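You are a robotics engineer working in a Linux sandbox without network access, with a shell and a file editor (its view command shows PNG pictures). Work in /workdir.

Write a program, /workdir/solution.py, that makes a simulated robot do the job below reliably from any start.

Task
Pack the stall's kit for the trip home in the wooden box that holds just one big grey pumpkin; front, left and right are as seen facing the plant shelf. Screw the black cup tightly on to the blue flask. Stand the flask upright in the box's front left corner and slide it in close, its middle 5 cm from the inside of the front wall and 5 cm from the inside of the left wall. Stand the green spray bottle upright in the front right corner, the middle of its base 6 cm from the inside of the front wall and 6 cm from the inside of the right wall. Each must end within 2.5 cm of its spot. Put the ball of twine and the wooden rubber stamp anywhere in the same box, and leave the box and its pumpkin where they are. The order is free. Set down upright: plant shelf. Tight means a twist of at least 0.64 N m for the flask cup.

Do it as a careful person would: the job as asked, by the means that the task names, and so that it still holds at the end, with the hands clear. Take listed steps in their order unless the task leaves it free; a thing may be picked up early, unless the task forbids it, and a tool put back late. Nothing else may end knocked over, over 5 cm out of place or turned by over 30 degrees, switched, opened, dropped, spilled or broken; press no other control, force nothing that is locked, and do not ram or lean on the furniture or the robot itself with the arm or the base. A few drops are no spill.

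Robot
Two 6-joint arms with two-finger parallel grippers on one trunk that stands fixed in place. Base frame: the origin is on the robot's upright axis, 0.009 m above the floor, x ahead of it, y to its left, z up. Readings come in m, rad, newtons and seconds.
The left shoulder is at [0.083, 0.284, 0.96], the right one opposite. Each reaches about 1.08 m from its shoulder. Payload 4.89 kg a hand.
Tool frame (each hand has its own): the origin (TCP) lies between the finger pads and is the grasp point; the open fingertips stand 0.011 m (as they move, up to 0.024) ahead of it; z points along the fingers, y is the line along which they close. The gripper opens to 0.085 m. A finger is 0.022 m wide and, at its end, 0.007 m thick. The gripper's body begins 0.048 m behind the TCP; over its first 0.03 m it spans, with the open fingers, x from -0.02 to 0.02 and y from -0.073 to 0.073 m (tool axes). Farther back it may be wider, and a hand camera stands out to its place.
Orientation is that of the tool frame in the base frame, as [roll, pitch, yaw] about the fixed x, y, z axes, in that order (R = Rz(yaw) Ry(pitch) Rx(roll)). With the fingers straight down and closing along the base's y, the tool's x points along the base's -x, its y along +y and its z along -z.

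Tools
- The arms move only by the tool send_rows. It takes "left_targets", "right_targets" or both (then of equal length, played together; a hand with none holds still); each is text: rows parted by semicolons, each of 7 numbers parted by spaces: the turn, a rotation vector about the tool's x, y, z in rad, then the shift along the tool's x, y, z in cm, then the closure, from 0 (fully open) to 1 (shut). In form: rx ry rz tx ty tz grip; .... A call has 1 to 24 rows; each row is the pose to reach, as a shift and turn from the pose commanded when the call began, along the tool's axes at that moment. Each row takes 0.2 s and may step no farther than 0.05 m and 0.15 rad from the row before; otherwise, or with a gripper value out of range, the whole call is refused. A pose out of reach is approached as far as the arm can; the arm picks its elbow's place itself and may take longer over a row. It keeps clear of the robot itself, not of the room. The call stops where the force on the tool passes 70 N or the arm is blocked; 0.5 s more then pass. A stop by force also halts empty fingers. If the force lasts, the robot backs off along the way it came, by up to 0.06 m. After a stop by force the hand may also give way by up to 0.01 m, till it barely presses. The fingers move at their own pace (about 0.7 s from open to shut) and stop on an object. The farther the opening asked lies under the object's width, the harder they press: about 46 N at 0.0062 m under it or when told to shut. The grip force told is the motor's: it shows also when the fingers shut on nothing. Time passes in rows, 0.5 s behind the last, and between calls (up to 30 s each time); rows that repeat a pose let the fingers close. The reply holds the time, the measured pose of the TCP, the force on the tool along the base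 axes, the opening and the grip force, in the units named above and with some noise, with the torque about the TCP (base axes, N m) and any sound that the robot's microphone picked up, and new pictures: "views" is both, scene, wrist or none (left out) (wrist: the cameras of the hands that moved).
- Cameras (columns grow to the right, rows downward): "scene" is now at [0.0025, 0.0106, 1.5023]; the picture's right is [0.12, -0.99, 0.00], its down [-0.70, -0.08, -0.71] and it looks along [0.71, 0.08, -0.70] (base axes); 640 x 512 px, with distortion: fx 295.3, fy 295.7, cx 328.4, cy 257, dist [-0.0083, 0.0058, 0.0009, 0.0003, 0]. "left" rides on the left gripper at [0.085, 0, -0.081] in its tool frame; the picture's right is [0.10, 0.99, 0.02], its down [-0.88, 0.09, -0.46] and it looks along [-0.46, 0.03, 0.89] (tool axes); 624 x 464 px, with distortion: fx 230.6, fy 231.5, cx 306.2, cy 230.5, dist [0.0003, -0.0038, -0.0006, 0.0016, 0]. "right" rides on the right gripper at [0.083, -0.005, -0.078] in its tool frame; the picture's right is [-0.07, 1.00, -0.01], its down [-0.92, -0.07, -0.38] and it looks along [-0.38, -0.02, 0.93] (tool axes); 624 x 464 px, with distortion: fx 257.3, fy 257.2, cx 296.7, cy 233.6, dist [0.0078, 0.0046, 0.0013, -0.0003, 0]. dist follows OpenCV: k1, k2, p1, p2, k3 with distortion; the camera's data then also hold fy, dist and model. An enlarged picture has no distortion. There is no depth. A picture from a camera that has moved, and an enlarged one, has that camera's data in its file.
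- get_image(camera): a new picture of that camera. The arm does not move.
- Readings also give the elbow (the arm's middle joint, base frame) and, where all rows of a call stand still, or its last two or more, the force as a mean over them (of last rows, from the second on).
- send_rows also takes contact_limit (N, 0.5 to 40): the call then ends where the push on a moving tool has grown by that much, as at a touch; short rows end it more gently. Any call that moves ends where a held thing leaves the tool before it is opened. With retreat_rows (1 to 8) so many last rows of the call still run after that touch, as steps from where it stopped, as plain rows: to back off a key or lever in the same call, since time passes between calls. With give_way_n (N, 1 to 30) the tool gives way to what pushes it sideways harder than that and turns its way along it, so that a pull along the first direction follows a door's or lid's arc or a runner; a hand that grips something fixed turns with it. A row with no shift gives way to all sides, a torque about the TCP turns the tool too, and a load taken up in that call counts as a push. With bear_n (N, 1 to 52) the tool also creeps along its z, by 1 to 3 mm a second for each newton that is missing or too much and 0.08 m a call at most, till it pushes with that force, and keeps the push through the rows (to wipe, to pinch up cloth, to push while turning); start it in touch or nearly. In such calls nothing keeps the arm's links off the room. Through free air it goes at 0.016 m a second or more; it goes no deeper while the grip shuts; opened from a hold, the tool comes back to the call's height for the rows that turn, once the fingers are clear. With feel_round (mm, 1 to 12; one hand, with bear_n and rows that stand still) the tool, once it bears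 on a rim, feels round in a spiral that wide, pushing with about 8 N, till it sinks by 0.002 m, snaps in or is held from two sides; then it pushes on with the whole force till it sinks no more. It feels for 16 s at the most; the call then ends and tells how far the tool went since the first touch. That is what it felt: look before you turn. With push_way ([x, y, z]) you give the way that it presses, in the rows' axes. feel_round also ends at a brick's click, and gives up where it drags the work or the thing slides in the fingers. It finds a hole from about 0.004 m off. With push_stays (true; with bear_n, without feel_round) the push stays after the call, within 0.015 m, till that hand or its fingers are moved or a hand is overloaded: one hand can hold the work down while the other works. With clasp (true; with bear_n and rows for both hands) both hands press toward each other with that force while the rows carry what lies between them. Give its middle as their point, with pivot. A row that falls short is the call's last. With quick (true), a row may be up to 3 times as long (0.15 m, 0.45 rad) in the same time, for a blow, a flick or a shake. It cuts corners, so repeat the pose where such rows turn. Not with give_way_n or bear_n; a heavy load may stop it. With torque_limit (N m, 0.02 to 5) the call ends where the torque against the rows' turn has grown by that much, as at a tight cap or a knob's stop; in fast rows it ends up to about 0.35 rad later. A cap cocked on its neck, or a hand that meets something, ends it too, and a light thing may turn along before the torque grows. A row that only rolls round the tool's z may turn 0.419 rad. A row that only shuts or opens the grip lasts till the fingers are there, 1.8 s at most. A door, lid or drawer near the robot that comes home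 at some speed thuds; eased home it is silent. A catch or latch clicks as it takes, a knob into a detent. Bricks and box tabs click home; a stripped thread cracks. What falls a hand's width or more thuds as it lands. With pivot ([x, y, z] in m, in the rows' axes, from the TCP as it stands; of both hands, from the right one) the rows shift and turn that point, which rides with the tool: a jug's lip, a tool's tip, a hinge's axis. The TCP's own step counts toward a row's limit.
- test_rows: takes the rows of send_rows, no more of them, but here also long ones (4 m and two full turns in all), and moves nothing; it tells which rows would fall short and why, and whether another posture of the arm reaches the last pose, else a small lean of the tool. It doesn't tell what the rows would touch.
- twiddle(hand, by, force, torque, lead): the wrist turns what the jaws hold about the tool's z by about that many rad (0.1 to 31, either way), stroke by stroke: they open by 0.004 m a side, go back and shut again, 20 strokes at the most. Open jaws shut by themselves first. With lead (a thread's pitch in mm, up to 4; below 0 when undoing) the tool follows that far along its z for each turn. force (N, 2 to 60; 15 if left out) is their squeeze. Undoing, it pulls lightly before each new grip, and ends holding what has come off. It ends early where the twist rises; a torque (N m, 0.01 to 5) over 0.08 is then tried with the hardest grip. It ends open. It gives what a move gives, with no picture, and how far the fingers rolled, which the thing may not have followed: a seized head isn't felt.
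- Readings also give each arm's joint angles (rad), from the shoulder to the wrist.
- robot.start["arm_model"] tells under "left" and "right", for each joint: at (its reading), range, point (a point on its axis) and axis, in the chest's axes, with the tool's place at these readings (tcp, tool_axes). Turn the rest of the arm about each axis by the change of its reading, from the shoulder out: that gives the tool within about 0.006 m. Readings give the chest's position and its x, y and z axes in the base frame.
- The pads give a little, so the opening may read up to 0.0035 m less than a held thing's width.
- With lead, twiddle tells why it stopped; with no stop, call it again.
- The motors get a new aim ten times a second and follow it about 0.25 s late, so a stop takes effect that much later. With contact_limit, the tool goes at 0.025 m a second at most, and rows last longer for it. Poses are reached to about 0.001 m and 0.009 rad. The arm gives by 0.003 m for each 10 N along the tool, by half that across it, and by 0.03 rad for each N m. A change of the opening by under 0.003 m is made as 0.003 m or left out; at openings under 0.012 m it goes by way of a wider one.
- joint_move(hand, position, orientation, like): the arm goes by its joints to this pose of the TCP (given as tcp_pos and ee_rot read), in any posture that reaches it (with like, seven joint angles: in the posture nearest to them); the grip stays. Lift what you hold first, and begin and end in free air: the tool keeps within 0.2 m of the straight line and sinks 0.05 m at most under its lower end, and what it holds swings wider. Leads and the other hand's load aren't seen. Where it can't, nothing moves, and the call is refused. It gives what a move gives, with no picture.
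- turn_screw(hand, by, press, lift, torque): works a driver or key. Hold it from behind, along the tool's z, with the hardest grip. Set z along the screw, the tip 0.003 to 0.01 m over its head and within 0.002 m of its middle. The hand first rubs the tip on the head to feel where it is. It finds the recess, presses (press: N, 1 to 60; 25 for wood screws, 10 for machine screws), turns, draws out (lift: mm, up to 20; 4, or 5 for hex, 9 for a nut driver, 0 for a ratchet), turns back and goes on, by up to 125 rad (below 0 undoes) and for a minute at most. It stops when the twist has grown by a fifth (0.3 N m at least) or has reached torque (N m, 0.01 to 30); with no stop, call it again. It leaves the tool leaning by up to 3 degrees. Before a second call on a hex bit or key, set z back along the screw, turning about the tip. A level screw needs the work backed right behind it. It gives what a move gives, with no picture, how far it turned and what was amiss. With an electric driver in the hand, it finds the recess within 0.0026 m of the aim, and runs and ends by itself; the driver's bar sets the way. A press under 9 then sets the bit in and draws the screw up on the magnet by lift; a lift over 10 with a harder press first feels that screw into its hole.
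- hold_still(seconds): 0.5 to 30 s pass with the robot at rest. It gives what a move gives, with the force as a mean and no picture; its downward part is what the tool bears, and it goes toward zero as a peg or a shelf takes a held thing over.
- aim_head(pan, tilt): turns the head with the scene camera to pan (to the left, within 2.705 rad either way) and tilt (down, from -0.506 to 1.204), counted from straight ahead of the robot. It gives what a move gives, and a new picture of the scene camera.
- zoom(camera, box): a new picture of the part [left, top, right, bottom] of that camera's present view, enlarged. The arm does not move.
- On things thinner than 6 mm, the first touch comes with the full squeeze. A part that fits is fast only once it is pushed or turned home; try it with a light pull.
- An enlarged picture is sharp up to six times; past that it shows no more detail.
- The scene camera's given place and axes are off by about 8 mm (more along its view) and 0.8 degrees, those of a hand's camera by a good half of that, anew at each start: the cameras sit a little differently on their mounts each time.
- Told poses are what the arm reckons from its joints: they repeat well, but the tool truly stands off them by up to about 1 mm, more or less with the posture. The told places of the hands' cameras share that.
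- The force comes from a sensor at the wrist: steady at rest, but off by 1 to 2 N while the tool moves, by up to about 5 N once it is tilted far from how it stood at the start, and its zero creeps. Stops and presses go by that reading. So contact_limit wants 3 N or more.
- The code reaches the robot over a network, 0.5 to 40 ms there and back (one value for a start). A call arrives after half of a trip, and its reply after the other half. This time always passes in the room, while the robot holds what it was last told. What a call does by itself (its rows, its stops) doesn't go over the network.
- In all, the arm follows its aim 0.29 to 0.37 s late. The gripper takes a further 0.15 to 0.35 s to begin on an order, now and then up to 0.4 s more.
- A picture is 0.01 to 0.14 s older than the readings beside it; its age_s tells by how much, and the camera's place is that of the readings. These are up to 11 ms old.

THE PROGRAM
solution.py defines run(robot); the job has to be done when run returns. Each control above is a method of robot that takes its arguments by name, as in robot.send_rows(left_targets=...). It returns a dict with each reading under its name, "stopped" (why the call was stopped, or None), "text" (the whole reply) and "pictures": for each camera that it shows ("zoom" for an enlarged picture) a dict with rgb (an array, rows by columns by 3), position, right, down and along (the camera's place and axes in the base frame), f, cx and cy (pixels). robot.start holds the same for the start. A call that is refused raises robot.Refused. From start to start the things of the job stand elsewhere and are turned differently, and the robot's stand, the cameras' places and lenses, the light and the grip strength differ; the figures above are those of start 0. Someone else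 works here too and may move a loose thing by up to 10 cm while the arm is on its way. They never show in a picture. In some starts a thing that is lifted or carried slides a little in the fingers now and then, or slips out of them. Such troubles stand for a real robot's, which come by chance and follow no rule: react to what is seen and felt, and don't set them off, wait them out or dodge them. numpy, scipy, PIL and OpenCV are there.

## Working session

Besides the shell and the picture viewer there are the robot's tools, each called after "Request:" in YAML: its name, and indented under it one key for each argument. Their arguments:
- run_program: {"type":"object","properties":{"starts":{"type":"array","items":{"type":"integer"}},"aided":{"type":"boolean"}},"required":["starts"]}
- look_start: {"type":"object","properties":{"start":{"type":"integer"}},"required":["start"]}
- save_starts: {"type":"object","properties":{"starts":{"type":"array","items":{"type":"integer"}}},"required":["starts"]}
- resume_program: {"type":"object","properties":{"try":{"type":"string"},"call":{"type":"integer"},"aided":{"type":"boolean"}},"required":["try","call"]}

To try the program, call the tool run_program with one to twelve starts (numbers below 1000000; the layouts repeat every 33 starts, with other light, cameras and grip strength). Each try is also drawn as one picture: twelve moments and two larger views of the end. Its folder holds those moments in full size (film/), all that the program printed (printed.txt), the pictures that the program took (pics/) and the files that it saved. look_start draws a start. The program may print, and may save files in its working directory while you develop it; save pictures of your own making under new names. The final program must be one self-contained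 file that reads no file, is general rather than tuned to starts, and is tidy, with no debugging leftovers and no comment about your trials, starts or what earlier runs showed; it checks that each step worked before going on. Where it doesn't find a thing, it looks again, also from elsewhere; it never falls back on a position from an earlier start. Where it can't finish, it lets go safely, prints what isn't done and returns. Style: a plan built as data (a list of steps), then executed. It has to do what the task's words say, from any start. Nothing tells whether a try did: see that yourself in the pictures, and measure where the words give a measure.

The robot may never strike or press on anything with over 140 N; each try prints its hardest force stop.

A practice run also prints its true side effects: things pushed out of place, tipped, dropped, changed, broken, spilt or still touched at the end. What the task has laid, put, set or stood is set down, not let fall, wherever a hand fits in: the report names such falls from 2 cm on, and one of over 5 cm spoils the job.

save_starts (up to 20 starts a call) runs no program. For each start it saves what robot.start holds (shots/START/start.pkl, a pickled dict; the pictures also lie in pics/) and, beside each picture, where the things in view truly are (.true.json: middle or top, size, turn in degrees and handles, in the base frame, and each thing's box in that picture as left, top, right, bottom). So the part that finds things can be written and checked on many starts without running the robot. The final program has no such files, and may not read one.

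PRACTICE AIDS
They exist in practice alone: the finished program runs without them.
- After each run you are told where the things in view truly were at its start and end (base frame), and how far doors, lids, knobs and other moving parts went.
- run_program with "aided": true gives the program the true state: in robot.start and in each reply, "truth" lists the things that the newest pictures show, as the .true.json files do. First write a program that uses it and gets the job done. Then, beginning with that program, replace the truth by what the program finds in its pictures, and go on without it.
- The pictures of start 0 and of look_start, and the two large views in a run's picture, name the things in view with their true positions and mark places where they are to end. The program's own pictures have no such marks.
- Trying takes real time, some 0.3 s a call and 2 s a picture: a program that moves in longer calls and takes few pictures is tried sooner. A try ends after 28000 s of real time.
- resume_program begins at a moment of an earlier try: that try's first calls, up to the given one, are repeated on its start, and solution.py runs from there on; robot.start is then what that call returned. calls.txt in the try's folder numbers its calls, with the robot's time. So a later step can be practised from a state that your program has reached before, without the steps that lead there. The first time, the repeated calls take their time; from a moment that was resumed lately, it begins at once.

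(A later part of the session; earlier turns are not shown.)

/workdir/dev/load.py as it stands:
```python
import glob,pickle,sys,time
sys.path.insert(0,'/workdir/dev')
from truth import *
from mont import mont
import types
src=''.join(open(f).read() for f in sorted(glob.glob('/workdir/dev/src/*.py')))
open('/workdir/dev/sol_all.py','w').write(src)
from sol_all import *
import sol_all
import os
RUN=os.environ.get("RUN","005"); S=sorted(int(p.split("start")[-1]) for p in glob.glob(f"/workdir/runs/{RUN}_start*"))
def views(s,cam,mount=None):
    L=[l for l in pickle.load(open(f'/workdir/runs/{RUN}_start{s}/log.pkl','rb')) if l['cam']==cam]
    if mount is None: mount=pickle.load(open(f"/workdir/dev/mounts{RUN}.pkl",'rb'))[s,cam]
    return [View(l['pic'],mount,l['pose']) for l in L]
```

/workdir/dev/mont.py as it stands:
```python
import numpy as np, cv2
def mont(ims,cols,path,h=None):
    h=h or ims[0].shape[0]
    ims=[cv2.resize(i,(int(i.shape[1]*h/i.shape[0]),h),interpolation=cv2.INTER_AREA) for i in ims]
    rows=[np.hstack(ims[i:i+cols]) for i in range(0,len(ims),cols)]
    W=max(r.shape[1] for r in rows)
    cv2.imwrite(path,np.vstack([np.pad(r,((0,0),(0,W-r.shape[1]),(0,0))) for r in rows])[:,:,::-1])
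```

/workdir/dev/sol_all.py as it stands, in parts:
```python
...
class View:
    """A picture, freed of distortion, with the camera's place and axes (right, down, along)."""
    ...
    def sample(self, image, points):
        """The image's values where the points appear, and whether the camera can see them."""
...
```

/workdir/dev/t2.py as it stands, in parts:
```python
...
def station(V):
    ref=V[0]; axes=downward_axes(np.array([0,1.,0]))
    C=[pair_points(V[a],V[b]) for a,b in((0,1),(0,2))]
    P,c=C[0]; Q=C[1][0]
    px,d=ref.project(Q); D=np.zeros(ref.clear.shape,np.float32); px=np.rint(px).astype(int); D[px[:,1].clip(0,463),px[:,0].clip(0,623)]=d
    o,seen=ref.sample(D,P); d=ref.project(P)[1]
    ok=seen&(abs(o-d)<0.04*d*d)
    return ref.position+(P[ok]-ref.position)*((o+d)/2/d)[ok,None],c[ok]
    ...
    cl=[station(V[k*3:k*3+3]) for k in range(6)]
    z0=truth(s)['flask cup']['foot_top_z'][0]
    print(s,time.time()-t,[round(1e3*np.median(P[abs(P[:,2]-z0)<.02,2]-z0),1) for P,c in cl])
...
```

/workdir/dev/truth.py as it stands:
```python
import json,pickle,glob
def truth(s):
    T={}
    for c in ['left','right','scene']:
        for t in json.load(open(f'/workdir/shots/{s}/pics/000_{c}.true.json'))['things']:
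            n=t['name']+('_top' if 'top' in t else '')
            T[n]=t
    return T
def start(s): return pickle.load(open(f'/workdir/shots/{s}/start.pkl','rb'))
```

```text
sk cup set 732.6 [ 0.001  0.    -0.004] tilt 0 foot 0.764 w 0.0736 31.7 F [-0.6, -0.2, 0.5] stopped in row 17 (left hand): the force on the tool changed by as much as was asked; the  
sk cup open 734.2 [ 0.001  0.    -0.004] tilt 0 foot 0.764 w 0.0852 0.1 F [-0.6, -0.1, 0.7]  
sk cup away 736.7 [ 0.003 -0.001 -0.327] tilt 0 foot 0.764 w 0.0852 0.0 F [-0.3, 0.3, 0.1]

start 11: the program ran to its end; ended at 564 s after 469 calls; force stops 0; side effects: none; picture: runs/007_start11/film.png
truly, at the start (base frame, m): flask cup middle [0.517, 0.237, 0.803], turned -93.0 degrees; vacuum flask middle [0.472, 0.088, 0.896], turned 145.0 degrees; left wooden box top [0.867, -0.295, 0.739], turned -93.0 degrees; plant mister middle [0.578, 0.461, 0.882], turned -93.0 degrees; twine ball middle [0.703, 0.203, 0.805], turned -42.0 degrees; left wooden box middle [0.87, -0.295, 0.797], turned -93.0 degrees; rubber stamp middle [0.759, 0.069, 0.809], turned -79.0 degrees; plant mister trigger middle [0.579, 0.492, 0.95], turned to -0.0 degrees (shut 0.0, open 20.0)
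truly, at the end (base frame, m): flask cup middle [0.517, 0.237, 0.803], turned -92.0 degrees; vacuum flask middle [0.472, 0.089, 0.896], turned 145.0 degrees; left wooden box top [0.867, -0.295, 0.739], turned -93.0 degrees; plant mister middle [0.577, 0.461, 0.882], turned -93.0 degrees; twine ball middle [0.713, 0.225, 0.806], turned -40.0 degrees; left wooden box middle [0.87, -0.295, 0.797], turned -93.0 degrees; rubber stamp middle [0.759, 0.068, 0.809], turned -79.0 degrees; plant mister trigger middle [0.579, 0.492, 0.95], turned to -0.0 degrees (shut 0.0, open 20.0)
truly, parts that move: plant mister trigger turns from 0 (shut) to 20 (open) degrees: -0 at the start, -0 to -0 on the way, -0 at the end; shop scale tare button slides from 0 (shut) to 2 (open) mm: -0 at the start, -0 to -0 on the way, -0 at the end
 w 0.0307 77.8 F [-0.6, 0.6, -0.1]  
 stamp c2 522.8 [-0.    -0.    -0.018] tilt 0 foot 0.869 w 0.0307 77.5 F [-0.2, 0.5, 0.0]  
 stamp c3 524.0 [-0.     0.    -0.018] tilt 0 foot 0.899 w 0.0307 77.8 F [0.2, 0.7, 0.0]  
 stamp low 526.1 [-0.    -0.001 -0.018] tilt 0 foot 0.799 w 0.0307 78.2 F [0.0, 0.8, -0.2]  
STOP stopped in row 18 (left hand): the force on the tool changed by as much as was asked; the commanded pose now lies on the row's line, as far along as the tool got
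 stamp set 530.1 [-0.001 -0.001 -0.017] tilt 0 foot 0.77 w 0.0307 78.2 F [-0.2, 1.2, 1.7] stopped in row 18 (left hand): the force on the tool changed by as much as was asked; the  
 stamp open 532.0 [-0.    -0.001 -0.017] tilt 0 foot 0.77 w 0.0851 0.0 F [-0.3, 0.7, 1.1]  
 stamp away 534.2 [-0.    -0.002 -0.321] tilt 0 foot 0.77 w 0.0851 0.1 F [-0.6, 0.4, -0.4]  
sk cup app0.36 538.5 [ 0.     0.002 -0.327] tilt 0 foot 0.77 w 0.0851 0.1 F [0.1, 0.9, 0.2]  
sk cup app0.17 540.2 [ 0.001  0.    -0.133] tilt 0 foot 0.77 w 0.0851 0.1 F [-0.9, 0.5, 0.3]  
sk cup app0.11 541.3 [ 0.    -0.001 -0.074] tilt 0 foot 0.77 w 0.0851 0.1 F [0.1, 0.4, 0.1]  
sk cup app0.10 542.1 [-0.     0.    -0.068] tilt 0 foot 0.77 w 0.0851 0.0 F [-0.7, 1.0, 0.2]  
sk cup down 545.4 [ 0.    -0.    -0.003] tilt 0 foot 0.77 w 0.0851 0.1 F [-0.4, 0.3, 0.1]  
sk cup grip 547.0 [ 0.    -0.    -0.003] tilt 0 foot 0.77 w 0.0736 74.6 F [0.0, 0.6, 0.4]  
sk cup lift3 548.1 [ 0.    -0.    -0.003] tilt 1 foot 0.798 w 0.0736 74.5 F [0.1, 0.7, -0.8]  
sk cup lift 550.2 [-0.     0.    -0.003] tilt 0 foot 0.89 w 0.0736 74.4 F [-0.2, 0.7, -0.7]  
sk cup c1 551.2 [-0.    -0.001 -0.004] tilt 1 foot 0.899 w 0.0736 74.6 F [-0.4, 0.3, -0.4]  
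sk cup c2 552.5 [-0.001  0.    -0.003] tilt 0 foot 0.87 w 0.0736 73.8 F [0.2, 0.5, -0.2]  
sk cup c3 553.7 [ 0.    -0.    -0.003] tilt 1 foot 0.899 w 0.0736 74.4 F [-0.2, 0.2, -0.8]  
sk cup low 555.8 [-0.    -0.    -0.004] tilt 0 foot 0.799 w 0.0736 74.4 F [-0.2, 0.4, 0.1]  
STOP stopped in row 18 (left hand): the force on the tool changed by as much as was asked; the commanded pose now lies on the row's line, as far along as the tool got
sk cup set 559.8 [-0.     0.    -0.003] tilt 0 foot 0.77 w 0.0736 74.4 F [0.0, 0.2, 1.0] stopped in row 18 (left hand): the force on the tool changed by as much as was asked; the  
sk cup open 561.3 [-0.     0.    -0.003] tilt 0 foot 0.77 w 0.0851 0.1 F [-0.1, 0.6, 0.7]  
sk cup away 563.7 [-0.     0.002 -0.327] tilt 0 foot 0.77 w 0.0851 0.1 F [-0.2, 1.4, 0.0]

start 44: the program ran to its end; ended at 492 s after 396 calls; force stops 0; side effects: mister tipped; picture: runs/007_start44/film.png
truly, at the start (base frame, m): flask cup middle [0.517, 0.237, 0.803], turned -93.0 degrees; vacuum flask middle [0.472, 0.088, 0.896], turned 145.0 degrees; left wooden box top [0.867, -0.295, 0.739], turned -93.0 degrees; plant mister middle [0.578, 0.461, 0.882], turned -93.0 degrees; twine ball middle [0.703, 0.203, 0.805], turned -42.0 degrees; left wooden box middle [0.87, -0.295, 0.797], turned -93.0 degrees; rubber stamp middle [0.759, 0.069, 0.809], turned -79.0 degrees; plant mister trigger middle [0.579, 0.492, 0.95], turned to -0.0 degrees (shut 0.0, open 20.0)
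truly, at the end (base frame, m): flask cup middle [0.517, 0.237, 0.803], turned -93.0 degrees; vacuum flask middle [0.472, 0.087, 0.896], turned 148.0 degrees; left wooden box top [0.867, -0.295, 0.739], turned -93.0 degrees; plant mister middle [0.744, 0.454, 0.792], turned -100.0 degrees; twine ball middle [0.713, 0.222, 0.806], turned -39.0 degrees; left wooden box middle [0.87, -0.295, 0.797], turned -93.0 degrees; rubber stamp middle [0.759, 0.07, 0.809], turned -79.0 degrees
truly, parts that move: plant mister trigger turns from 0 (shut) to 20 (open) degrees: -0 at the start, -0 to -0 on the way, -0 at the end; shop scale tare button slides from 0 (shut) to 2 (open) mm: -0 at the start, -0 to -0 on the way, -0 at the end
 0.0, -0.2]  
 stamp c2 449.5 [-0.     0.001 -0.018] tilt 0 foot 0.87 w 0.0307 32.9 F [-0.2, 0.1, -0.1]  
 stamp c3 450.8 [ 0.001  0.001 -0.018] tilt 0 foot 0.899 w 0.0307 33.2 F [-0.5, -0.4, -0.8]  
 stamp low 452.9 [-0.     0.001 -0.017] tilt 1 foot 0.799 w 0.0307 32.5 F [-0.4, -0.1, -0.1]  
STOP stopped in row 19 (left hand): the force on the tool changed by as much as was asked; the commanded pose now lies on the row's line, as far along as the tool got
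 stamp set 457.1 [ 0.001  0.001 -0.017] tilt 0 foot 0.77 w 0.0307 32.7 F [-0.4, 0.1, 1.0] stopped in row 19 (left hand): the force on the tool changed by as much as was asked; the  
 stamp open 459.0 [-0.     0.001 -0.017] tilt 0 foot 0.77 w 0.0853 0.0 F [-0.4, -0.2, 0.1]  
 stamp away 461.2 [-0.     0.    -0.321] tilt 0 foot 0.77 w 0.0853 0.0 F [-0.5, 0.1, -0.6]  
sk cup app0.36 465.6 [-0.001 -0.001 -0.328] tilt 0 foot 0.77 w 0.0853 0.1 F [-0.4, -0.7, 0.1]  
sk cup app0.17 467.2 [ 0.001 -0.    -0.133] tilt 0 foot 0.77 w 0.0853 0.0 F [-0.5, 0.1, 0.3]  
sk cup app0.11 468.4 [ 0.    -0.    -0.072] tilt 0 foot 0.77 w 0.0853 0.0 F [-0.1, 0.0, 0.5]  
sk cup app0.10 469.2 [ 0.     0.001 -0.068] tilt 0 foot 0.77 w 0.0853 0.1 F [-0.7, -0.2, 0.3]  
sk cup down 472.6 [-0.    -0.001 -0.003] tilt 0 foot 0.77 w 0.0853 0.1 F [-0.8, -0.2, 0.5]  
sk cup grip 474.7 [-0.     0.001 -0.003] tilt 0 foot 0.77 w 0.0735 33.2 F [-0.6, -0.2, 0.5]  
sk cup lift3 475.8 [-0.     0.    -0.004] tilt 1 foot 0.799 w 0.0735 32.8 F [-0.2, -0.3, -1.1]  
sk cup lift 477.9 [-0.     0.    -0.004] tilt 0 foot 0.889 w 0.0735 33.0 F [-0.5, 0.0, -0.6]  
sk cup c1 479.0 [-0.     0.    -0.004] tilt 0 foot 0.899 w 0.0735 32.8 F [-0.9, -0.1, -0.3]  
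sk cup c2 480.3 [-0.     0.    -0.004] tilt 0 foot 0.869 w 0.0735 32.6 F [0.1, 0.3, 0.4]  
sk cup c3 481.6 [ 0.     0.    -0.004] tilt 0 foot 0.898 w 0.0735 32.4 F [-0.4, 0.0, -0.7]  
sk cup low 483.6 [ 0.     0.    -0.004] tilt 0 foot 0.799 w 0.0735 32.7 F [-0.4, 0.3, -0.1]  
STOP stopped in row 18 (left hand): the force on the tool changed by as much as was asked; the commanded pose now lies on the row's line, as far along as the tool got
sk cup set 487.8 [-0.    -0.    -0.004] tilt 0 foot 0.77 w 0.0735 32.7 F [-0.3, -0.3, 0.8] stopped in row 18 (left hand): the force on the tool changed by as much as was asked; the  
sk cup open 489.2 [-0.    -0.    -0.004] tilt 0 foot 0.77 w 0.0853 0.0 F [-0.7, -0.2, 0.4]  
sk cup away 491.7 [ 0.001  0.001 -0.327] tilt 0 foot 0.77 w 0.0853 0.1 F [-0.3, -0.1, -0.4]

start 77: the program ran to its end; ended at 540 s after 455 calls; force stops 0; side effects: none; picture: runs/007_start77/film.png
truly, at the start (base frame, m): flask cup middle [0.517, 0.237, 0.803], turned -93.0 degrees; vacuum flask middle [0.472, 0.088, 0.896], turned 145.0 degrees; left wooden box top [0.867, -0.295, 0.739], turned -93.0 degrees; plant mister middle [0.578, 0.461, 0.882], turned -93.0 degrees; twine ball middle [0.703, 0.203, 0.805], turned -42.0 degrees; left wooden box middle [0.87, -0.295, 0.797], turned -93.0 degrees; rubber stamp middle [0.759, 0.069, 0.809], turned -79.0 degrees; plant mister trigger middle [0.579, 0.492, 0.95], turned to -0.0 degrees (shut 0.0, open 20.0)
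truly, at the end (base frame, m): flask cup middle [0.517, 0.237, 0.803], turned -93.0 degrees; vacuum flask middle [0.473, 0.088, 0.896], turned 145.0 degrees; left wooden box top [0.867, -0.295, 0.739], turned -93.0 degrees; plant mister middle [0.58, 0.46, 0.882], turned -93.0 degrees; twine ball middle [0.713, 0.224, 0.806], turned -40.0 degrees; left wooden box middle [0.87, -0.295, 0.797], turned -93.0 degrees; rubber stamp middle [0.759, 0.068, 0.809], turned -78.0 degrees; plant mister trigger middle [0.582, 0.491, 0.95], turned to -0.0 degrees (shut 0.0, open 20.0)
truly, parts that move: plant mister trigger turns from 0 (shut) to 20 (open) degrees: -0 at the start, -0 to -0 on the way, -0 at the end; shop scale tare button slides from 0 (shut) to 2 (open) mm: -0 at the start, -0 to -0 on the way, -0 at the end
 foot 0.899 w 0.0309 85.5 F [-0.2, 1.5, 0.1]  
 stamp c2 498.5 [ 0.    -0.001 -0.017] tilt 0 foot 0.87 w 0.0309 85.8 F [0.4, 1.7, 0.4]  
 stamp c3 499.7 [-0.001 -0.001 -0.018] tilt 1 foot 0.899 w 0.0309 85.5 F [0.0, 1.0, 0.3]  
 stamp low 501.7 [ 0.001 -0.001 -0.018] tilt 0 foot 0.799 w 0.0309 86.1 F [-0.2, 0.4, -0.1]  
STOP stopped in row 18 (left hand): the force on the tool changed by as much as was asked; the commanded pose now lies on the row's line, as far along as the tool got
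 stamp set 505.8 [-0.    -0.    -0.017] tilt 1 foot 0.77 w 0.0309 85.9 F [0.5, 1.0, 1.1] stopped in row 18 (left hand): the force on the tool changed by as much as was asked; the  
 stamp open 508.0 [-0.    -0.    -0.017] tilt 0 foot 0.77 w 0.0853 0.0 F [0.2, 1.2, 0.8]  
 stamp away 510.3 [ 0.    -0.001 -0.321] tilt 0 foot 0.77 w 0.0853 0.1 F [-0.3, 1.4, -0.1]  
sk cup app0.36 514.5 [ 0.    -0.    -0.326] tilt 0 foot 0.77 w 0.0853 0.0 F [0.2, 0.7, 0.2]  
sk cup app0.17 516.2 [ 0.     0.    -0.133] tilt 0 foot 0.77 w 0.0853 0.0 F [0.3, 1.1, 0.6]  
sk cup app0.11 517.2 [-0.    -0.001 -0.072] tilt 0 foot 0.77 w 0.0853 0.0 F [0.2, 1.3, 1.1]  
sk cup app0.10 518.0 [-0.001  0.    -0.069] tilt 0 foot 0.77 w 0.0853 0.1 F [-0.1, 1.0, 0.7]  
sk cup down 521.3 [ 0.     0.    -0.003] tilt 0 foot 0.77 w 0.0853 0.0 F [0.1, 0.8, 0.7]  
sk cup grip 523.6 [ 0.     0.    -0.003] tilt 0 foot 0.77 w 0.0735 83.3 F [0.2, 0.4, 1.0]  
sk cup lift3 524.6 [ 0.    -0.    -0.003] tilt 0 foot 0.799 w 0.0735 83.5 F [0.0, 0.6, 0.0]  
sk cup lift 526.6 [ 0.    -0.    -0.003] tilt 0 foot 0.89 w 0.0735 83.0 F [0.4, 1.1, -0.8]  
sk cup c1 527.7 [-0.     0.    -0.003] tilt 0 foot 0.9 w 0.0735 83.9 F [-0.1, 1.4, -0.6]  
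sk cup c2 528.9 [ 0.     0.    -0.003] tilt 0 foot 0.869 w 0.0735 83.8 F [0.3, 0.6, -0.4]  
sk cup c3 530.1 [-0.    -0.    -0.003] tilt 0 foot 0.9 w 0.0735 83.7 F [0.4, 1.3, -1.1]  
sk cup low 532.2 [-0.     0.    -0.003] tilt 0 foot 0.799 w 0.0735 83.9 F [-0.1, 1.1, -0.2]  
STOP stopped in row 18 (left hand): the force on the tool changed by as much as was asked; the commanded pose now lies on the row's line, as far along as the tool got
sk cup set 536.3 [ 0.     0.    -0.003] tilt 0 foot 0.77 w 0.0735 83.8 F [0.2, 1.2, 0.7] stopped in row 18 (left hand): the force on the tool changed by as much as was asked; the  
sk cup open 537.7 [-0.001  0.    -0.003] tilt 0 foot 0.77 w 0.0853 0.0 F [-0.1, 0.7, 0.3]  
sk cup away 540.1 [ 0.001 -0.001 -0.328] tilt 0 foot 0.77 w 0.0853 0.1 F [0.0, 0.7, -0.3]

start 15: the program ran to its end; ended at 475 s after 381 calls; force stops 0; side effects: mister tipped; picture: runs/007_start15/film.png
truly, at the start (base frame, m): flask cup middle [0.526, 0.263, 0.798], turned -92.0 degrees; vacuum flask middle [0.497, 0.112, 0.891], turned -143.0 degrees; left wooden box top [0.889, -0.262, 0.734], turned -92.0 degrees; plant mister middle [0.583, 0.457, 0.877], turned -92.0 degrees; twine ball middle [0.746, 0.336, 0.801], turned -35.0 degrees; left wooden box middle [0.891, -0.261, 0.792], turned -92.0 degrees; rubber stamp middle [0.686, 0.094, 0.804], turned -130.0 degrees; plant mister trigger middle [0.584, 0.488, 0.945], turned to -0.0 degrees (shut 0.0, open 20.0)
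truly, at the end (base frame, m): flask cup middle [0.527, 0.262, 0.798], turned -96.0 degrees; vacuum flask middle [0.496, 0.113, 0.891], turned -150.0 degrees; left wooden box top [0.889, -0.262, 0.734], turned -92.0 degrees; plant mister middle [0.706, 0.284, 0.787], turned -160.0 degrees; twine ball middle [0.813, 0.331, 0.802], turned -93.0 degrees; left wooden box middle [0.891, -0.261, 0.792], turned -92.0 degrees; rubber stamp middle [0.687, 0.093, 0.804], turned -128.0 degrees; plant mister trigger middle [0.758, 0.231, 0.783], turned to -0.0 degrees (shut 0.0, open 20.0)
truly, parts that move: plant mister trigger turns from 0 (shut) to 20 (open) degrees: -0 at the start, -0 to -0 on the way, -0 at the end
, -0.2]  
 stamp c2 432.6 [-0.    -0.001 -0.018] tilt 2 foot 0.864 w 0.0307 68.5 F [1.0, -0.3, 0.5]  
 stamp c3 433.9 [ 0.    -0.001 -0.018] tilt 2 foot 0.892 w 0.0307 68.2 F [0.2, 0.4, -0.5]  
 stamp low 436.0 [-0.    -0.001 -0.019] tilt 2 foot 0.794 w 0.0307 68.6 F [0.1, -0.7, 0.7]  
STOP stopped in row 18 (left hand): the force on the tool changed by as much as was asked; the commanded pose now lies on the row's line, as far along as the tool got
 stamp set 440.1 [-0.    -0.001 -0.018] tilt 2 foot 0.764 w 0.0307 68.7 F [0.7, -0.4, 2.1] stopped in row 18 (left hand): the force on the tool changed by as much as was asked; the  
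 stamp open 442.2 [ 0.001 -0.002 -0.018] tilt 0 foot 0.765 w 0.0848 0.1 F [0.4, -0.7, 1.1]  
 stamp away 444.5 [-0.    -0.002 -0.321] tilt 0 foot 0.765 w 0.0848 0.1 F [-0.2, -0.2, 0.0]  
sk cup app0.36 448.8 [ 0.001  0.001 -0.328] tilt 0 foot 0.765 w 0.0848 0.1 F [0.6, 0.1, -0.3]  
sk cup app0.17 450.5 [ 0.    -0.001 -0.133] tilt 0 foot 0.765 w 0.0848 0.0 F [0.2, -0.6, 0.2]  
sk cup app0.11 451.6 [-0.001  0.    -0.073] tilt 0 foot 0.765 w 0.0848 0.1 F [-0.2, -0.5, 0.3]  
sk cup app0.10 452.5 [ 0.    -0.    -0.068] tilt 0 foot 0.765 w 0.0848 0.0 F [0.1, -0.2, 1.0]  
sk cup down 455.8 [ 0.001  0.    -0.004] tilt 0 foot 0.765 w 0.0848 0.2 F [0.1, -0.8, 0.6]  
sk cup grip 458.1 [ 0.001  0.    -0.004] tilt 0 foot 0.765 w 0.0735 66.6 F [-0.5, -1.0, 3.4]  
sk cup lift3 459.2 [ 0.001 -0.    -0.004] tilt 1 foot 0.792 w 0.0735 66.0 F [0.3, -0.4, -0.5]  
sk cup lift 461.3 [ 0.001 -0.001 -0.004] tilt 0 foot 0.883 w 0.0732 63.2 F [-0.6, 0.4, -0.4]  
sk cup c1 462.4 [ 0.002  0.    -0.004] tilt 0 foot 0.893 w 0.0732 63.6 F [0.1, -0.8, -0.8]  
sk cup c2 463.7 [ 0.001 -0.    -0.005] tilt 0 foot 0.864 w 0.0732 63.9 F [0.1, -0.6, -0.1]  
sk cup c3 464.9 [ 0.001 -0.    -0.004] tilt 0 foot 0.893 w 0.0732 63.3 F [-0.4, -0.4, -0.6]  
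sk cup low 467.0 [ 0.001  0.    -0.004] tilt 0 foot 0.794 w 0.0732 63.8 F [0.1, -0.3, 0.1]  
STOP stopped in row 18 (left hand): the force on the tool changed by as much as was asked; the commanded pose now lies on the row's line, as far along as the tool got
sk cup set 471.1 [ 0.001 -0.001 -0.004] tilt 0 foot 0.765 w 0.0732 64.3 F [0.3, -0.8, 1.2] stopped in row 18 (left hand): the force on the tool changed by as much as was asked; the  
sk cup open 472.6 [ 0.001 -0.001 -0.004] tilt 0 foot 0.765 w 0.0853 0.0 F [-0.2, -0.7, 0.6]  
sk cup away 475.1 [ 0.002 -0.001 -0.326] tilt 0 foot 0.765 w 0.0853 0.0 F [-0.1, -0.6, -0.3]

start 48: the program ran to its end; ended at 4178 s after 3708 calls; force stops 0; side effects: none; picture: runs/007_start48/film.png
truly, at the start (base frame, m): flask cup middle [0.526, 0.263, 0.798], turned -92.0 degrees; vacuum flask middle [0.497, 0.112, 0.891], turned -143.0 degrees; left wooden box top [0.889, -0.262, 0.734], turned -92.0 degrees; plant mister middle [0.583, 0.457, 0.877], turned -92.0 degrees; twine ball middle [0.746, 0.336, 0.801], turned -35.0 degrees; left wooden box middle [0.891, -0.261, 0.792], turned -92.0 degrees; rubber stamp middle [0.686, 0.094, 0.804], turned -130.0 degrees; plant mister trigger middle [0.584, 0.488, 0.945], turned to -0.0 degrees (shut 0.0, open 20.0)
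truly, at the end (base frame, m): flask cup middle [0.526, 0.263, 0.798], turned -92.0 degrees; vacuum flask middle [0.498, 0.113, 0.891], turned -143.0 degrees; left wooden box top [0.889, -0.262, 0.734], turned -92.0 degrees; plant mister middle [0.582, 0.456, 0.877], turned -92.0 degrees; twine ball middle [0.746, 0.336, 0.801], turned -35.0 degrees; left wooden box middle [0.891, -0.261, 0.792], turned -92.0 degrees; rubber stamp middle [0.686, 0.094, 0.804], turned -130.0 degrees; plant mister trigger middle [0.583, 0.487, 0.945], turned to -0.0 degrees (shut 0.0, open 20.0)
truly, parts that move: plant mister trigger turns from 0 (shut) to 20 (open) degrees: -0 at the start, -0 to -0 on the way, -0 at the end
135.3 [-0.    -0.    -0.017] tilt 0 foot 0.865 w 0.0309 68.0 F [-1.1, 1.1, -0.2]  
 stamp c3 4136.6 [-0.001 -0.001 -0.018] tilt 0 foot 0.894 w 0.0309 67.8 F [-2.0, 1.1, -1.2]  
 stamp low 4138.7 [-0.     0.    -0.018] tilt 0 foot 0.794 w 0.0309 67.7 F [-1.8, 1.2, -0.2]  
STOP stopped in row 18 (left hand): the force on the tool changed by as much as was asked; the commanded pose now lies on the row's line, as far along as the tool got
 stamp set 4142.8 [-0.     0.    -0.017] tilt 0 foot 0.765 w 0.0309 67.5 F [-1.2, 1.0, 1.4] stopped in row 18 (left hand): the force on the tool changed by as much as was asked; the  
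 stamp open 4144.9 [-0.     0.    -0.017] tilt 0 foot 0.765 w 0.0848 0.1 F [-1.6, 1.0, 0.3]  
 stamp away 4147.2 [-0.001 -0.    -0.321] tilt 0 foot 0.765 w 0.0848 0.1 F [-1.9, 1.2, -0.7]  
sk cup app0.36 4151.6 [-0.001 -0.001 -0.327] tilt 0 foot 0.765 w 0.0848 0.1 F [-1.3, 0.6, 0.0]  
sk cup app0.17 4153.3 [ 0.001 -0.001 -0.133] tilt 0 foot 0.765 w 0.0848 0.2 F [-1.6, 1.2, 0.0]  
sk cup app0.11 4154.4 [-0.     0.001 -0.073] tilt 0 foot 0.765 w 0.0848 0.2 F [-1.6, 1.4, -0.6]  
sk cup app0.10 4155.3 [ 0.001 -0.    -0.068] tilt 0 foot 0.765 w 0.0848 0.2 F [-1.4, 0.9, 0.1]  
sk cup down 4158.6 [-0.     0.    -0.003] tilt 0 foot 0.765 w 0.0848 0.1 F [-1.7, 0.9, 0.3]  
sk cup grip 4160.3 [-0.     0.    -0.004] tilt 0 foot 0.765 w 0.0735 66.6 F [-1.0, 1.6, 2.8]  
sk cup lift3 4161.4 [-0.     0.    -0.003] tilt 0 foot 0.794 w 0.0735 14.2 F [-1.7, 0.9, -0.9]  
sk cup lift 4163.6 [-0.     0.    -0.004] tilt 0 foot 0.884 w 0.0735 67.0 F [-1.5, 0.8, -1.3]  
sk cup c1 4164.7 [ 0.     0.    -0.004] tilt 0 foot 0.894 w 0.0735 66.0 F [-1.3, 0.7, -0.8]  
sk cup c2 4166.0 [-0.    -0.    -0.004] tilt 0 foot 0.864 w 0.0735 66.5 F [-1.1, 1.1, -0.7]  
sk cup c3 4167.3 [-0.     0.001 -0.004] tilt 0 foot 0.893 w 0.0735 66.5 F [-1.5, 1.1, -1.0]  
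sk cup low 4169.4 [-0.     0.001 -0.004] tilt 0 foot 0.794 w 0.0735 66.1 F [-1.4, 0.9, -0.2]  
STOP stopped in row 18 (left hand): the force on the tool changed by as much as was asked; the commanded pose now lies on the row's line, as far along as the tool got
sk cup set 4173.6 [-0.     0.001 -0.004] tilt 0 foot 0.765 w 0.0735 66.9 F [-1.3, 1.0, 0.8] stopped in row 18 (left hand): the force on the tool changed by as much as was asked; the  
sk cup open 4175.1 [-0.    -0.    -0.004] tilt 0 foot 0.765 w 0.0853 0.1 F [-1.6, 1.0, 0.2]  
sk cup away 4177.6 [ 0.001  0.002 -0.327] tilt 0 foot 0.765 w 0.0853 0.1 F [-1.5, 0.8, -0.5]

start 81: the program ran to its end; ended at 1184 s after 1103 calls; force stops 0; side effects: none; picture: runs/007_start81/film.png
truly, at the start (base frame, m): flask cup middle [0.526, 0.263, 0.798], turned -92.0 degrees; vacuum flask middle [0.497, 0.112, 0.891], turned -143.0 degrees; left wooden box top [0.888, -0.262, 0.734], turned -92.0 degrees; plant mister middle [0.583, 0.457, 0.877], turned -92.0 degrees; twine ball middle [0.746, 0.336, 0.801], turned -35.0 degrees; left wooden box middle [0.891, -0.261, 0.792], turned -92.0 degrees; rubber stamp middle [0.686, 0.093, 0.804], turned -130.0 degrees; plant mister trigger middle [0.584, 0.488, 0.945], turned to -0.0 degrees (shut 0.0, open 20.0)
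truly, at the end (base frame, m): flask cup middle [0.526, 0.262, 0.798], turned -92.0 degrees; vacuum flask middle [0.496, 0.109, 0.891], turned -143.0 degrees; left wooden box top [0.888, -0.262, 0.734], turned -92.0 degrees; plant mister middle [0.584, 0.459, 0.877], turned -91.0 degrees; twine ball middle [0.746, 0.336, 0.801], turned -35.0 degrees; left wooden box middle [0.891, -0.261, 0.792], turned -92.0 degrees; rubber stamp middle [0.686, 0.093, 0.804], turned -129.0 degrees; plant mister trigger middle [0.585, 0.49, 0.945], turned to -0.0 degrees (shut 0.0, open 20.0)
truly, parts that move: plant mister trigger turns from 0 (shut) to 20 (open) degrees: -0 at the start, -0 to -0 on the way, -0 at the end; shop scale tare button slides from 0 (shut) to 2 (open) mm: -0 at the start, -0 to -0 on the way, -0 at the end
42.4 [ 0.    -0.    -0.017] tilt 0 foot 0.865 w 0.0307 66.4 F [-0.5, 1.9, -0.2]  
 stamp c3 1143.6 [ 0.     0.    -0.017] tilt 0 foot 0.894 w 0.0307 66.4 F [-1.2, 2.0, -1.3]  
 stamp low 1145.7 [-0.    -0.001 -0.018] tilt 0 foot 0.794 w 0.0307 66.9 F [-1.5, 1.9, -0.3]  
STOP stopped in row 18 (left hand): the force on the tool changed by as much as was asked; the commanded pose now lies on the row's line, as far along as the tool got
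 stamp set 1149.7 [ 0.     0.001 -0.017] tilt 0 foot 0.765 w 0.0307 66.4 F [-0.9, 1.7, 0.9] stopped in row 18 (left hand): the force on the tool changed by as much as was asked; the  
 stamp open 1151.8 [ 0.     0.001 -0.017] tilt 0 foot 0.765 w 0.0853 0.1 F [-0.8, 1.1, -0.2]  
 stamp away 1154.0 [ 0.001 -0.    -0.321] tilt 0 foot 0.765 w 0.0853 0.1 F [-0.6, 1.7, -0.4]  
sk cup app0.36 1158.3 [ 0.    -0.001 -0.326] tilt 0 foot 0.765 w 0.0853 0.1 F [-0.8, 1.6, -0.2]  
sk cup app0.17 1160.0 [ 0.001  0.    -0.133] tilt 0 foot 0.765 w 0.0853 0.3 F [-0.6, 2.1, 0.4]  
sk cup app0.11 1161.0 [-0.001  0.    -0.074] tilt 0 foot 0.765 w 0.0853 0.0 F [-1.3, 1.8, 0.3]  
sk cup app0.10 1161.8 [ 0.     0.    -0.068] tilt 0 foot 0.765 w 0.0853 0.0 F [-1.3, 1.7, 0.4]  
sk cup down 1165.0 [-0.    -0.    -0.003] tilt 0 foot 0.765 w 0.0853 0.0 F [-0.7, 1.9, 0.4]  
sk cup grip 1167.2 [-0.    -0.001 -0.004] tilt 0 foot 0.765 w 0.0737 65.6 F [-0.6, 1.9, 2.0]  
sk cup lift3 1168.2 [ 0.001 -0.001 -0.004] tilt 0 foot 0.794 w 0.0737 66.1 F [-0.5, 2.5, -1.2]  
sk cup lift 1170.3 [-0.    -0.002 -0.004] tilt 1 foot 0.884 w 0.0737 65.9 F [-0.5, 1.7, -1.1]  
sk cup c1 1171.5 [ 0.    -0.001 -0.004] tilt 0 foot 0.894 w 0.0737 66.1 F [-0.9, 1.9, -1.5]  
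sk cup c2 1172.7 [-0.    -0.001 -0.004] tilt 0 foot 0.864 w 0.0737 65.1 F [-0.6, 2.0, -0.9]  
sk cup c3 1173.9 [ 0.    -0.001 -0.004] tilt 1 foot 0.893 w 0.0737 65.5 F [-1.0, 1.9, -1.4]  
sk cup low 1175.9 [-0.    -0.001 -0.004] tilt 0 foot 0.794 w 0.0737 65.8 F [-1.4, 1.8, -0.3]  
STOP stopped in row 18 (left hand): the force on the tool changed by as much as was asked; the commanded pose now lies on the row's line, as far along as the tool got
sk cup set 1180.0 [ 0.    -0.001 -0.004] tilt 0 foot 0.765 w 0.0737 65.9 F [-1.0, 2.1, 0.1] stopped in row 18 (left hand): the force on the tool changed by as much as was asked; the  
sk cup open 1181.4 [ 0.    -0.001 -0.004] tilt 0 foot 0.765 w 0.0853 0.1 F [-1.1, 1.9, 0.1]  
sk cup away 1183.8 [-0.001 -0.003 -0.327] tilt 0 foot 0.765 w 0.0853 0.1 F [-0.7, 2.1, -0.7]

start 30: the program ran to its end; ended at 260 s after 177 calls; force stops 0; side effects: none; picture: runs/007_start30/film.png
truly, at the start (base frame, m): flask cup middle [0.544, 0.292, 0.797], turned -93.0 degrees; vacuum flask middle [0.528, 0.146, 0.891], turned 141.0 degrees; left wooden box top [0.892, -0.242, 0.733], turned -93.0 degrees; plant mister middle [0.625, 0.586, 0.877], turned -93.0 degrees; twine ball middle [0.705, 0.169, 0.796], turned 172.0 degrees; left wooden box middle [0.894, -0.242, 0.791], turned -93.0 degrees; rubber stamp middle [0.775, 0.35, 0.803], turned -15.0 degrees; plant mister trigger middle [0.627, 0.616, 0.945], turned to -0.0 degrees (shut 0.0, open 20.0)
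truly, at the end (base frame, m): flask cup middle [0.544, 0.293, 0.797], turned -94.0 degrees; vacuum flask middle [0.528, 0.146, 0.891], turned 140.0 degrees; left wooden box top [0.892, -0.242, 0.733], turned -93.0 degrees; plant mister middle [0.625, 0.585, 0.877], turned -94.0 degrees; twine ball middle [0.709, 0.185, 0.796], turned 177.0 degrees; left wooden box middle [0.894, -0.242, 0.791], turned -93.0 degrees; rubber stamp middle [0.775, 0.35, 0.803], turned -16.0 degrees; plant mister trigger middle [0.627, 0.616, 0.945], turned to -0.0 degrees (shut 0.0, open 20.0)
truly, parts that move: plant mister trigger turns from 0 (shut) to 20 (open) degrees: -0 at the start, -0 to -0 on the way, -0 at the end; shop scale tare button slides from 0 (shut) to 2 (open) mm: -0 at the start, -0 to -0 on the way, -0 at the end
w 0.0851 0.1 F [0.0, 0.8, 0.1]  ['hardest press of base, trunk or arm so far: 71 N', 'stops so far: 1']
sk cup app0.11 237.1 [-0.     0.    -0.073] tilt 0 foot 0.764 w 0.0851 0.2 F [0.1, 0.7, 0.9]  ['hardest press of base, trunk or arm so far: 71 N', 'stops so far: 1']
sk cup app0.10 238.0 [-0.     0.    -0.068] tilt 0 foot 0.764 w 0.0851 0.1 F [0.3, 0.3, 0.7]  ['hardest press of base, trunk or arm so far: 71 N', 'stops so far: 1']
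sk cup down 241.3 [-0.001  0.    -0.002] tilt 0 foot 0.764 w 0.0851 0.0 F [-0.2, 0.8, 0.6]  ['hardest press of base, trunk or arm so far: 71 N', 'stops so far: 1']
sk cup grip 243.0 [-0.001  0.    -0.003] tilt 0 foot 0.764 w 0.0737 89.6 F [-0.2, 0.8, 0.4]  ['hardest press of base, trunk or arm so far: 71 N', 'stops so far: 1']
sk cup lift3 244.3 [ 0.     0.    -0.003] tilt 0 foot 0.795 w 0.0737 89.5 F [0.4, 0.8, -0.3]  ['hardest press of base, trunk or arm so far: 71 N', 'stops so far: 1']
sk cup lift 246.2 [-0.     0.    -0.003] tilt 0 foot 0.884 w 0.0737 89.7 F [-0.2, 0.8, -0.6]  ['hardest press of base, trunk or arm so far: 71 N', 'stops so far: 1']
sk cup c1 247.4 [-0.     0.001 -0.003] tilt 0 foot 0.893 w 0.0737 89.8 F [-0.1, 0.5, -1.3]  ['hardest press of base, trunk or arm so far: 71 N', 'stops so far: 1']
sk cup c2 248.6 [ 0.     0.001 -0.003] tilt 0 foot 0.865 w 0.0737 89.6 F [0.5, 0.2, -0.4]  ['hardest press of base, trunk or arm so far: 71 N', 'stops so far: 1']
sk cup c3 249.9 [-0.     0.    -0.003] tilt 0 foot 0.894 w 0.0737 89.5 F [0.2, 0.7, -0.9]  ['hardest press of base, trunk or arm so far: 71 N', 'stops so far: 1']
sk cup low 252.0 [-0.     0.    -0.002] tilt 0 foot 0.794 w 0.0737 89.7 F [0.5, 0.3, -0.2]  ['hardest press of base, trunk or arm so far: 71 N', 'stops so far: 1']
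STOP stopped in row 19 (left hand): the force on the tool changed by as much as was asked; the commanded pose now lies on the row's line, as far along as the tool got
sk cup set 256.2 [-0.    -0.    -0.002] tilt 0 foot 0.764 w 0.0737 89.6 F [-0.1, 0.2, 0.7] stopped in row 19 (left hand): the force on the tool changed by as much as was asked; the  ['hardest press of base, trunk or arm so far: 71 N', 'stops so far: 1']
sk cup open 257.7 [-0.     0.001 -0.003] tilt 0 foot 0.764 w 0.0847 0.0 F [-0.3, 0.8, 0.7]  ['hardest press of base, trunk or arm so far: 71 N', 'stops so far: 1']
sk cup away 260.2 [ 0.     0.001 -0.327] tilt 0 foot 0.764 w 0.0847 0.0 F [0.5, 0.8, -0.9]  ['hardest press of base, trunk or arm so far: 71 N', 'stops so far: 1']
```

```bash
cd /workdir
cd runs; grep -h MOVED 007*/printed.txt | cut -c1-150; for s in 44 15; do echo == $s; grep -E "^(mister| flask) (grip|lift|c1|c2|c3|low|after|set)" 007_start$s/printed.txt | cut -c1-260; done; echo == 7;  grep -E "^(mister| flask|e ball) (lift )" 007_start{7,73,48}/printed.txt | cut -c1-140;  echo; grep -m2 -B1 "hardest" 007_start30/printed.txt | cut -c1-300;  grep -h -m1 "e ball" 007_start11/printed.txt | cut -c1-200; grep -h -E "^e ball (down|grip|open)" 007_start11/printed.txt | cut -c1-160
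```

```text
MOVED twine ball [0.01  0.021 0.001] -40.0 30 during twine ball open
MOVED twine ball [0.013 0.001 0.002] -24.0 11 during plant mister c2
MOVED twine ball [ 0.064 -0.007  0.   ] -140.0 106 during plant mister after
MOVED twine ball [-0.008  0.    -0.001] -93.0 90 during twine ball away
MOVED twine ball [0.004 0.016 0.   ] 177.0 0 during twine ball open
MOVED twine ball [0.009 0.019 0.001] -39.0 31 during twine ball open
MOVED twine ball [0.011 0.023 0.001] -39.0 35 during twine ball open
== 44
 flask grip 12.1 [ 0.     0.    -0.099] tilt 0 foot 0.77 w 0.0564 33.5 F [0.0, 0.5, 0.1]  
 flask lift3 13.2 [ 0.001  0.    -0.098] tilt 0 foot 0.799 w 0.0564 32.6 F [0.0, 0.0, -7.0]  
 flask lift 15.2 [ 0.001  0.    -0.099] tilt 0 foot 0.889 w 0.0564 32.5 F [0.4, -0.1, -6.7]  
 flask c1 16.3 [ 0.001 -0.    -0.099] tilt 0 foot 0.899 w 0.0564 32.8 F [-0.3, -0.4, -6.6]  
 flask c2 17.6 [ 0.001  0.001 -0.101] tilt 0 foot 0.867 w 0.0561 31.6 F [1.0, 0.0, -6.6]  
 flask c3 18.9 [ 0.001  0.001 -0.101] tilt 0 foot 0.897 w 0.0561 32.0 F [0.0, -0.1, -6.7]  
 flask low 21.0 [ 0.001  0.    -0.101] tilt 0 foot 0.797 w 0.0561 31.4 F [0.6, -0.2, -6.4]  
 flask set 24.9 [ 0.001 -0.001 -0.102] tilt 0 foot 0.77 w 0.0561 31.7 F [-0.1, 0.2, -5.2] stopped in row 17 (left hand): the force on the tool changed by as much as was asked; the  
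mister grip 39.7 [-0.001  0.001 -0.083] tilt 0 foot 0.77 w 0.0329 32.9 F [0.6, -0.2, 0.5]  
mister lift3 41.0 [ 0.     0.001 -0.083] tilt 0 foot 0.8 w 0.0329 32.9 F [0.5, -0.1, -5.8]  
mister lift 43.0 [ 0.     0.001 -0.083] tilt 0 foot 0.89 w 0.0329 32.6 F [0.0, 0.2, -5.7]  
mister c1 44.1 [ 0.     0.001 -0.083] tilt 0 foot 0.9 w 0.0329 32.9 F [-0.1, 0.1, -5.9]  
mister c2 45.3 [ 0.17  -0.005 -0.268] tilt 91 foot 0.756 w 0.0 26.2 F [0.6, 0.3, -0.2] stopped in row 3 (left hand): the held thing left the tool; the commanded pose is now the  ['heard: thud']
mister after 47.9 [ 0.175 -0.007 -0.272] tilt 95 foot 0.755 w 0.0 25.7 F [0.4, 0.1, 0.0]  
== 15
 flask grip 12.4 [ 0.     0.    -0.099] tilt 0 foot 0.765 w 0.0565 67.9 F [-0.4, -0.6, 0.5]  
 flask lift3 13.5 [-0.001 -0.001 -0.099] tilt 0 foot 0.793 w 0.0565 67.3 F [0.1, 0.0, -6.7]  
 flask lift 15.6 [ 0.     0.001 -0.099] tilt 0 foot 0.885 w 0.0565 67.1 F [0.1, -0.2, -6.6]  
 flask c1 16.7 [-0.    -0.001 -0.1  ] tilt 0 foot 0.894 w 0.0565 67.4 F [-0.7, 0.1, -6.1]  
 flask c2 18.0 [-0.001  0.    -0.101] tilt 1 foot 0.862 w 0.056 67.2 F [0.3, -0.3, -5.7]  
 flask c3 19.3 [ 0.    -0.001 -0.101] tilt 0 foot 0.892 w 0.056 66.1 F [-0.3, 0.3, -6.8]  
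 flask low 21.4 [-0.     0.    -0.102] tilt 0 foot 0.791 w 0.0555 63.0 F [0.1, -0.2, -5.9]  
 flask set 25.2 [-0.     0.    -0.103] tilt 0 foot 0.765 w 0.0555 63.2 F [-0.3, -0.4, -5.1] stopped in row 17 (left hand): the force on the tool changed by as much as was asked; the  
mister grip 40.0 [-0.    -0.001 -0.083] tilt 0 foot 0.765 w 0.0328 68.6 F [0.3, 0.4, 0.6]  
mister lift3 41.2 [ 0.    -0.001 -0.083] tilt 0 foot 0.795 w 0.0328 68.7 F [-0.5, -0.1, -5.2]  
mister lift 43.3 [ 0.    -0.001 -0.083] tilt 1 foot 0.884 w 0.0328 68.6 F [-0.2, 0.2, -5.6]  
mister c1 44.4 [ 0.     0.    -0.083] tilt 1 foot 0.894 w 0.0328 68.7 F [-0.6, -0.1, -5.3]  
mister c2 45.6 [ 0.133 -0.15  -0.262] tilt 87 foot 0.748 w 0.0 40.1 F [0.0, 0.2, 0.4] stopped in row 3 (left hand): the held thing left the tool; the commanded pose is now the  ['heard: thud']
mister after 48.1 [ 0.137 -0.168 -0.274] tilt 95 foot 0.75 w 0.0 48.8 F [0.2, 0.2, 0.5]  
== 7
007_start7/printed.txt: flask lift 14.9 [ 0.    -0.    -0.099] tilt 1 foot 0.884 w 0.0561 80.1 F [0.1, -0.3, -6.7]  
007_start7/printed.txt:mister lift 41.6 [ 0.    -0.    -0.082] tilt 0 foot 0.883 w 0.0326 81.8 F [0.1, -0.6, -5.5]  
007_start7/printed.txt:e ball lift 64.3 [ 0.099 -0.109 -0.304] tilt 0 foot 0.764 w 0.0 65.1 F [0.3, -0.6, -0.4]  
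007_start73/printed.txt: flask lift 15.8 [ 0.001  0.001 -0.099] tilt 0 foot 0.884 w 0.056 31.5 F [0.0, 0.0, -6.5]  
007_start73/printed.txt:mister lift 43.2 [-0.    -0.001 -0.082] tilt 0 foot 0.884 w 0.0328 31.6 F [0.1, 0.3, -5.2]  
007_start73/printed.txt:e ball lift 66.4 [ 0.097 -0.107 -0.304] tilt 0 foot 0.764 w 0.0 25.9 F [-0.4, 0.3, 0.5]  
007_start48/printed.txt: flask lift 15.2 [-0.     0.001 -0.099] tilt 0 foot 0.884 w 0.0565 66.8 F [0.5, -0.1, -7.0]  
007_start48/printed.txt:mister lift 43.4 [ 0.    -0.    -0.083] tilt 0 foot 0.884 w 0.0328 68.4 F [0.1, 0.0, -5.6]  
007_start48/printed.txt:e ball lift 67.0 [ 0.067 -0.042 -0.304] tilt 0 foot 0.765 w 0.0 54.7 F [0.0, 0.4, -0.3]  

STOP stopped in row 3 (left hand): the arm was blocked (forearm on something outside); the commanded pose is now the measured one
e ball set 198.3 [ 0.02   0.063 -0.012] tilt 0 foot 0.764 w 0.0 74.2 F [-0.5, 0.8, 0.2] stopped in row 3 (left hand): the arm was blocked (forearm on something outside); the comm ['the left forearm leant on something, up to 71 N', 'hardest press of base, trunk or arm so far: 71 N', 'stops so far: 1'
e ball open 200.4 [ 0.024  0.079 -0.012] tilt 0 foot 0.764 w 0.0851 0.1 F [-0.9, 0.6, -0.2]  ['the left forearm leant on something, up to 11 N', 'hardest press of base, trunk or arm so far: 71 N', 'stops so far: 1']
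e ball app0.36 59.4 [ 0.049 -0.102 -0.324] tilt 0 foot 0.77 w 0.0848 0.1 F [-0.1, 1.1, 0.4]  
e ball down 62.8 [ 0.047 -0.091 -0.309] tilt 0 foot 0.77 w 0.0848 0.0 F [-0.2, 0.9, 1.0]  
e ball grip 64.7 [ 0.047 -0.091 -0.309] tilt 0 foot 0.77 w 0.0 62.0 F [0.0, 0.9, 0.8]  
e ball open 505.3 [0.035 0.095 0.012] tilt 30 foot 0.753 w 0.0851 0.1 F [0.9, 0.3, 0.5]  
```

```bash
cd /workdir
cd dev; cat > t3.py <<'E'
from load import *
L=pickle.load(open('../runs/003_start0/log.pkl','rb'))
Z={(l['cam'],l['tag']):View(l['pic'],pickle.load(open('mounts006.pkl','rb'))[0,'left'] if l['cam']=='left' else np.zeros(6)) for l in L if 'zoom' in l['tag']}
ims=[]
for k,c,hh in ((('scene','zoom plant mister'),(.695,.542),.24),(('left','zoom plant mister'),(.695,.542),.24)):
    v=Z[k]; ys,zs=np.meshgrid(np.arange(.07,-.07,-.0004),np.arange(hh,-.02,-.0004))
    P=np.stack([np.full_like(ys,c[0]),c[1]+ys,.751+zs],-1); im=v.sample(v.rgb,P)[0].copy()
    for z in np.arange(0,hh,.02): r=int((hh-z)/.0004); im[r,::3]=(0,0,255); cv2.putText(im,f'{z:.2f}',(0,r),0,.4,(0,0,255))
    for y in np.arange(-.06,.07,.02): r=int((.07-y)/.0004); im[::3,r]=(0,0,255)
    ims.append(im)
mont(ims,2,'a.png')
from t2 import station
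np.set_printoptions(precision=2,suppress=True,linewidth=200)
for s in S:
    V=views(s,'left'); T=truth(s); z0=T['flask cup']['foot_top_z'][0]
    cl=[station(V[k*3:k*3+3]) for k in range(6)]
    fl=np.array([np.median(c[abs(P[:,2])<.1],0) for P,c in cl if (abs(P[:,2])<.1).sum()>500])
    P=np.concatenate([c[0] for c in cl]); C=np.concatenate([c[1] for c in cl]).astype(np.float32)
    g=np.median(fl,0); C=C/(g/g.mean()).astype(np.float32); hsv=cv2.cvtColor(C[None]/255,cv2.COLOR_RGB2HSV)[0]*[1,100,100]
    out=[]
    for n,r,a,b in(('flask cup',.035,.02,.07),('vacuum flask',.04,.05,.24),('plant mister',.04,.02,.15),('twine ball',.03,.04,.08),('rubber stamp',.013,.055,.085),('rubber stamp',.2,-.01,.005)):
        m=(np.linalg.norm(P[:,:2]-T[n]['centre'][:2],axis=1)<r)&(P[:,2]>z0+a)&(P[:,2]<z0+b); out.append(np.median(hsv[m],0).astype(int))
    print(s,g.astype(int),fl.mean(1).astype(int),*out)
E
python3 t3.py
```

```text
0 [118  96  94] [126 115  79  51  90 119] [189   9  27] [222  52  47] [117  43  42] [53 27 46] [43 37 60] [36 26 59]
1 [153 141 138] [146 145 143  71 130 154] [193  12  37] [215  51  70] [113  43  52] [42 24 73] [43 32 87] [43 20 76]
2 [145 130 109] [128  89 133 114 132] [217  13  30] [222  61  61] [138  49  48] [50 31 52] [37 32 64] [33 26 61]
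4 [143 123 115] [146 149  86 111 111 143] [213  17  34] [218  64  72] [121  42  46] [40 24 49] [26 37 60] [27 24 60]
6 [158 135 125] [145 134 143 135 127 152] [216  10  28] [225  57  55] [125  42  45] [45 28 49] [40 43 66] [39 26 65]
7 [104  97 100] [132 110  80  55  90 122] [179   6  27] [218  49  43] [103  43  41] [45 36 52] [40 47 54] [27 22 42]
13 [131 119 109] [138 118 121  98 114 134] [220  18  26] [227  64  61] [142  48  42] [48 30 46] [29 33 58] [48 29 46]
16 [108  97  90] [112 112  90  42  90 106] [209  19  29] [222  61  55] [133  46  29] [47 34 45] [45 38 62] [36 23 63]
18 [117 119 102] [130 138  94  60 101 124] [218  16  32] [217  57  52] [115  41  47] [35 22 51] [20 26 58] [ 5 19 70]
21 [144 126 118] [166 129 133  65  86 129] [201  18  35] [221  62  69] [134  46  39] [55 27 55] [45 41 69] [53  8 46]
22 [126 123 106] [123 120  77 104 117 129] [208   9  35] [224  51  67] [116  41  50] [38 29 55] [40 44 67] [42 34 62]
28 [97 93 78] [104  89  57  87 105] [213  10  32] [220  56  64] [113  45  42] [44 38 50] [29 27 58] [51 26 46]
```

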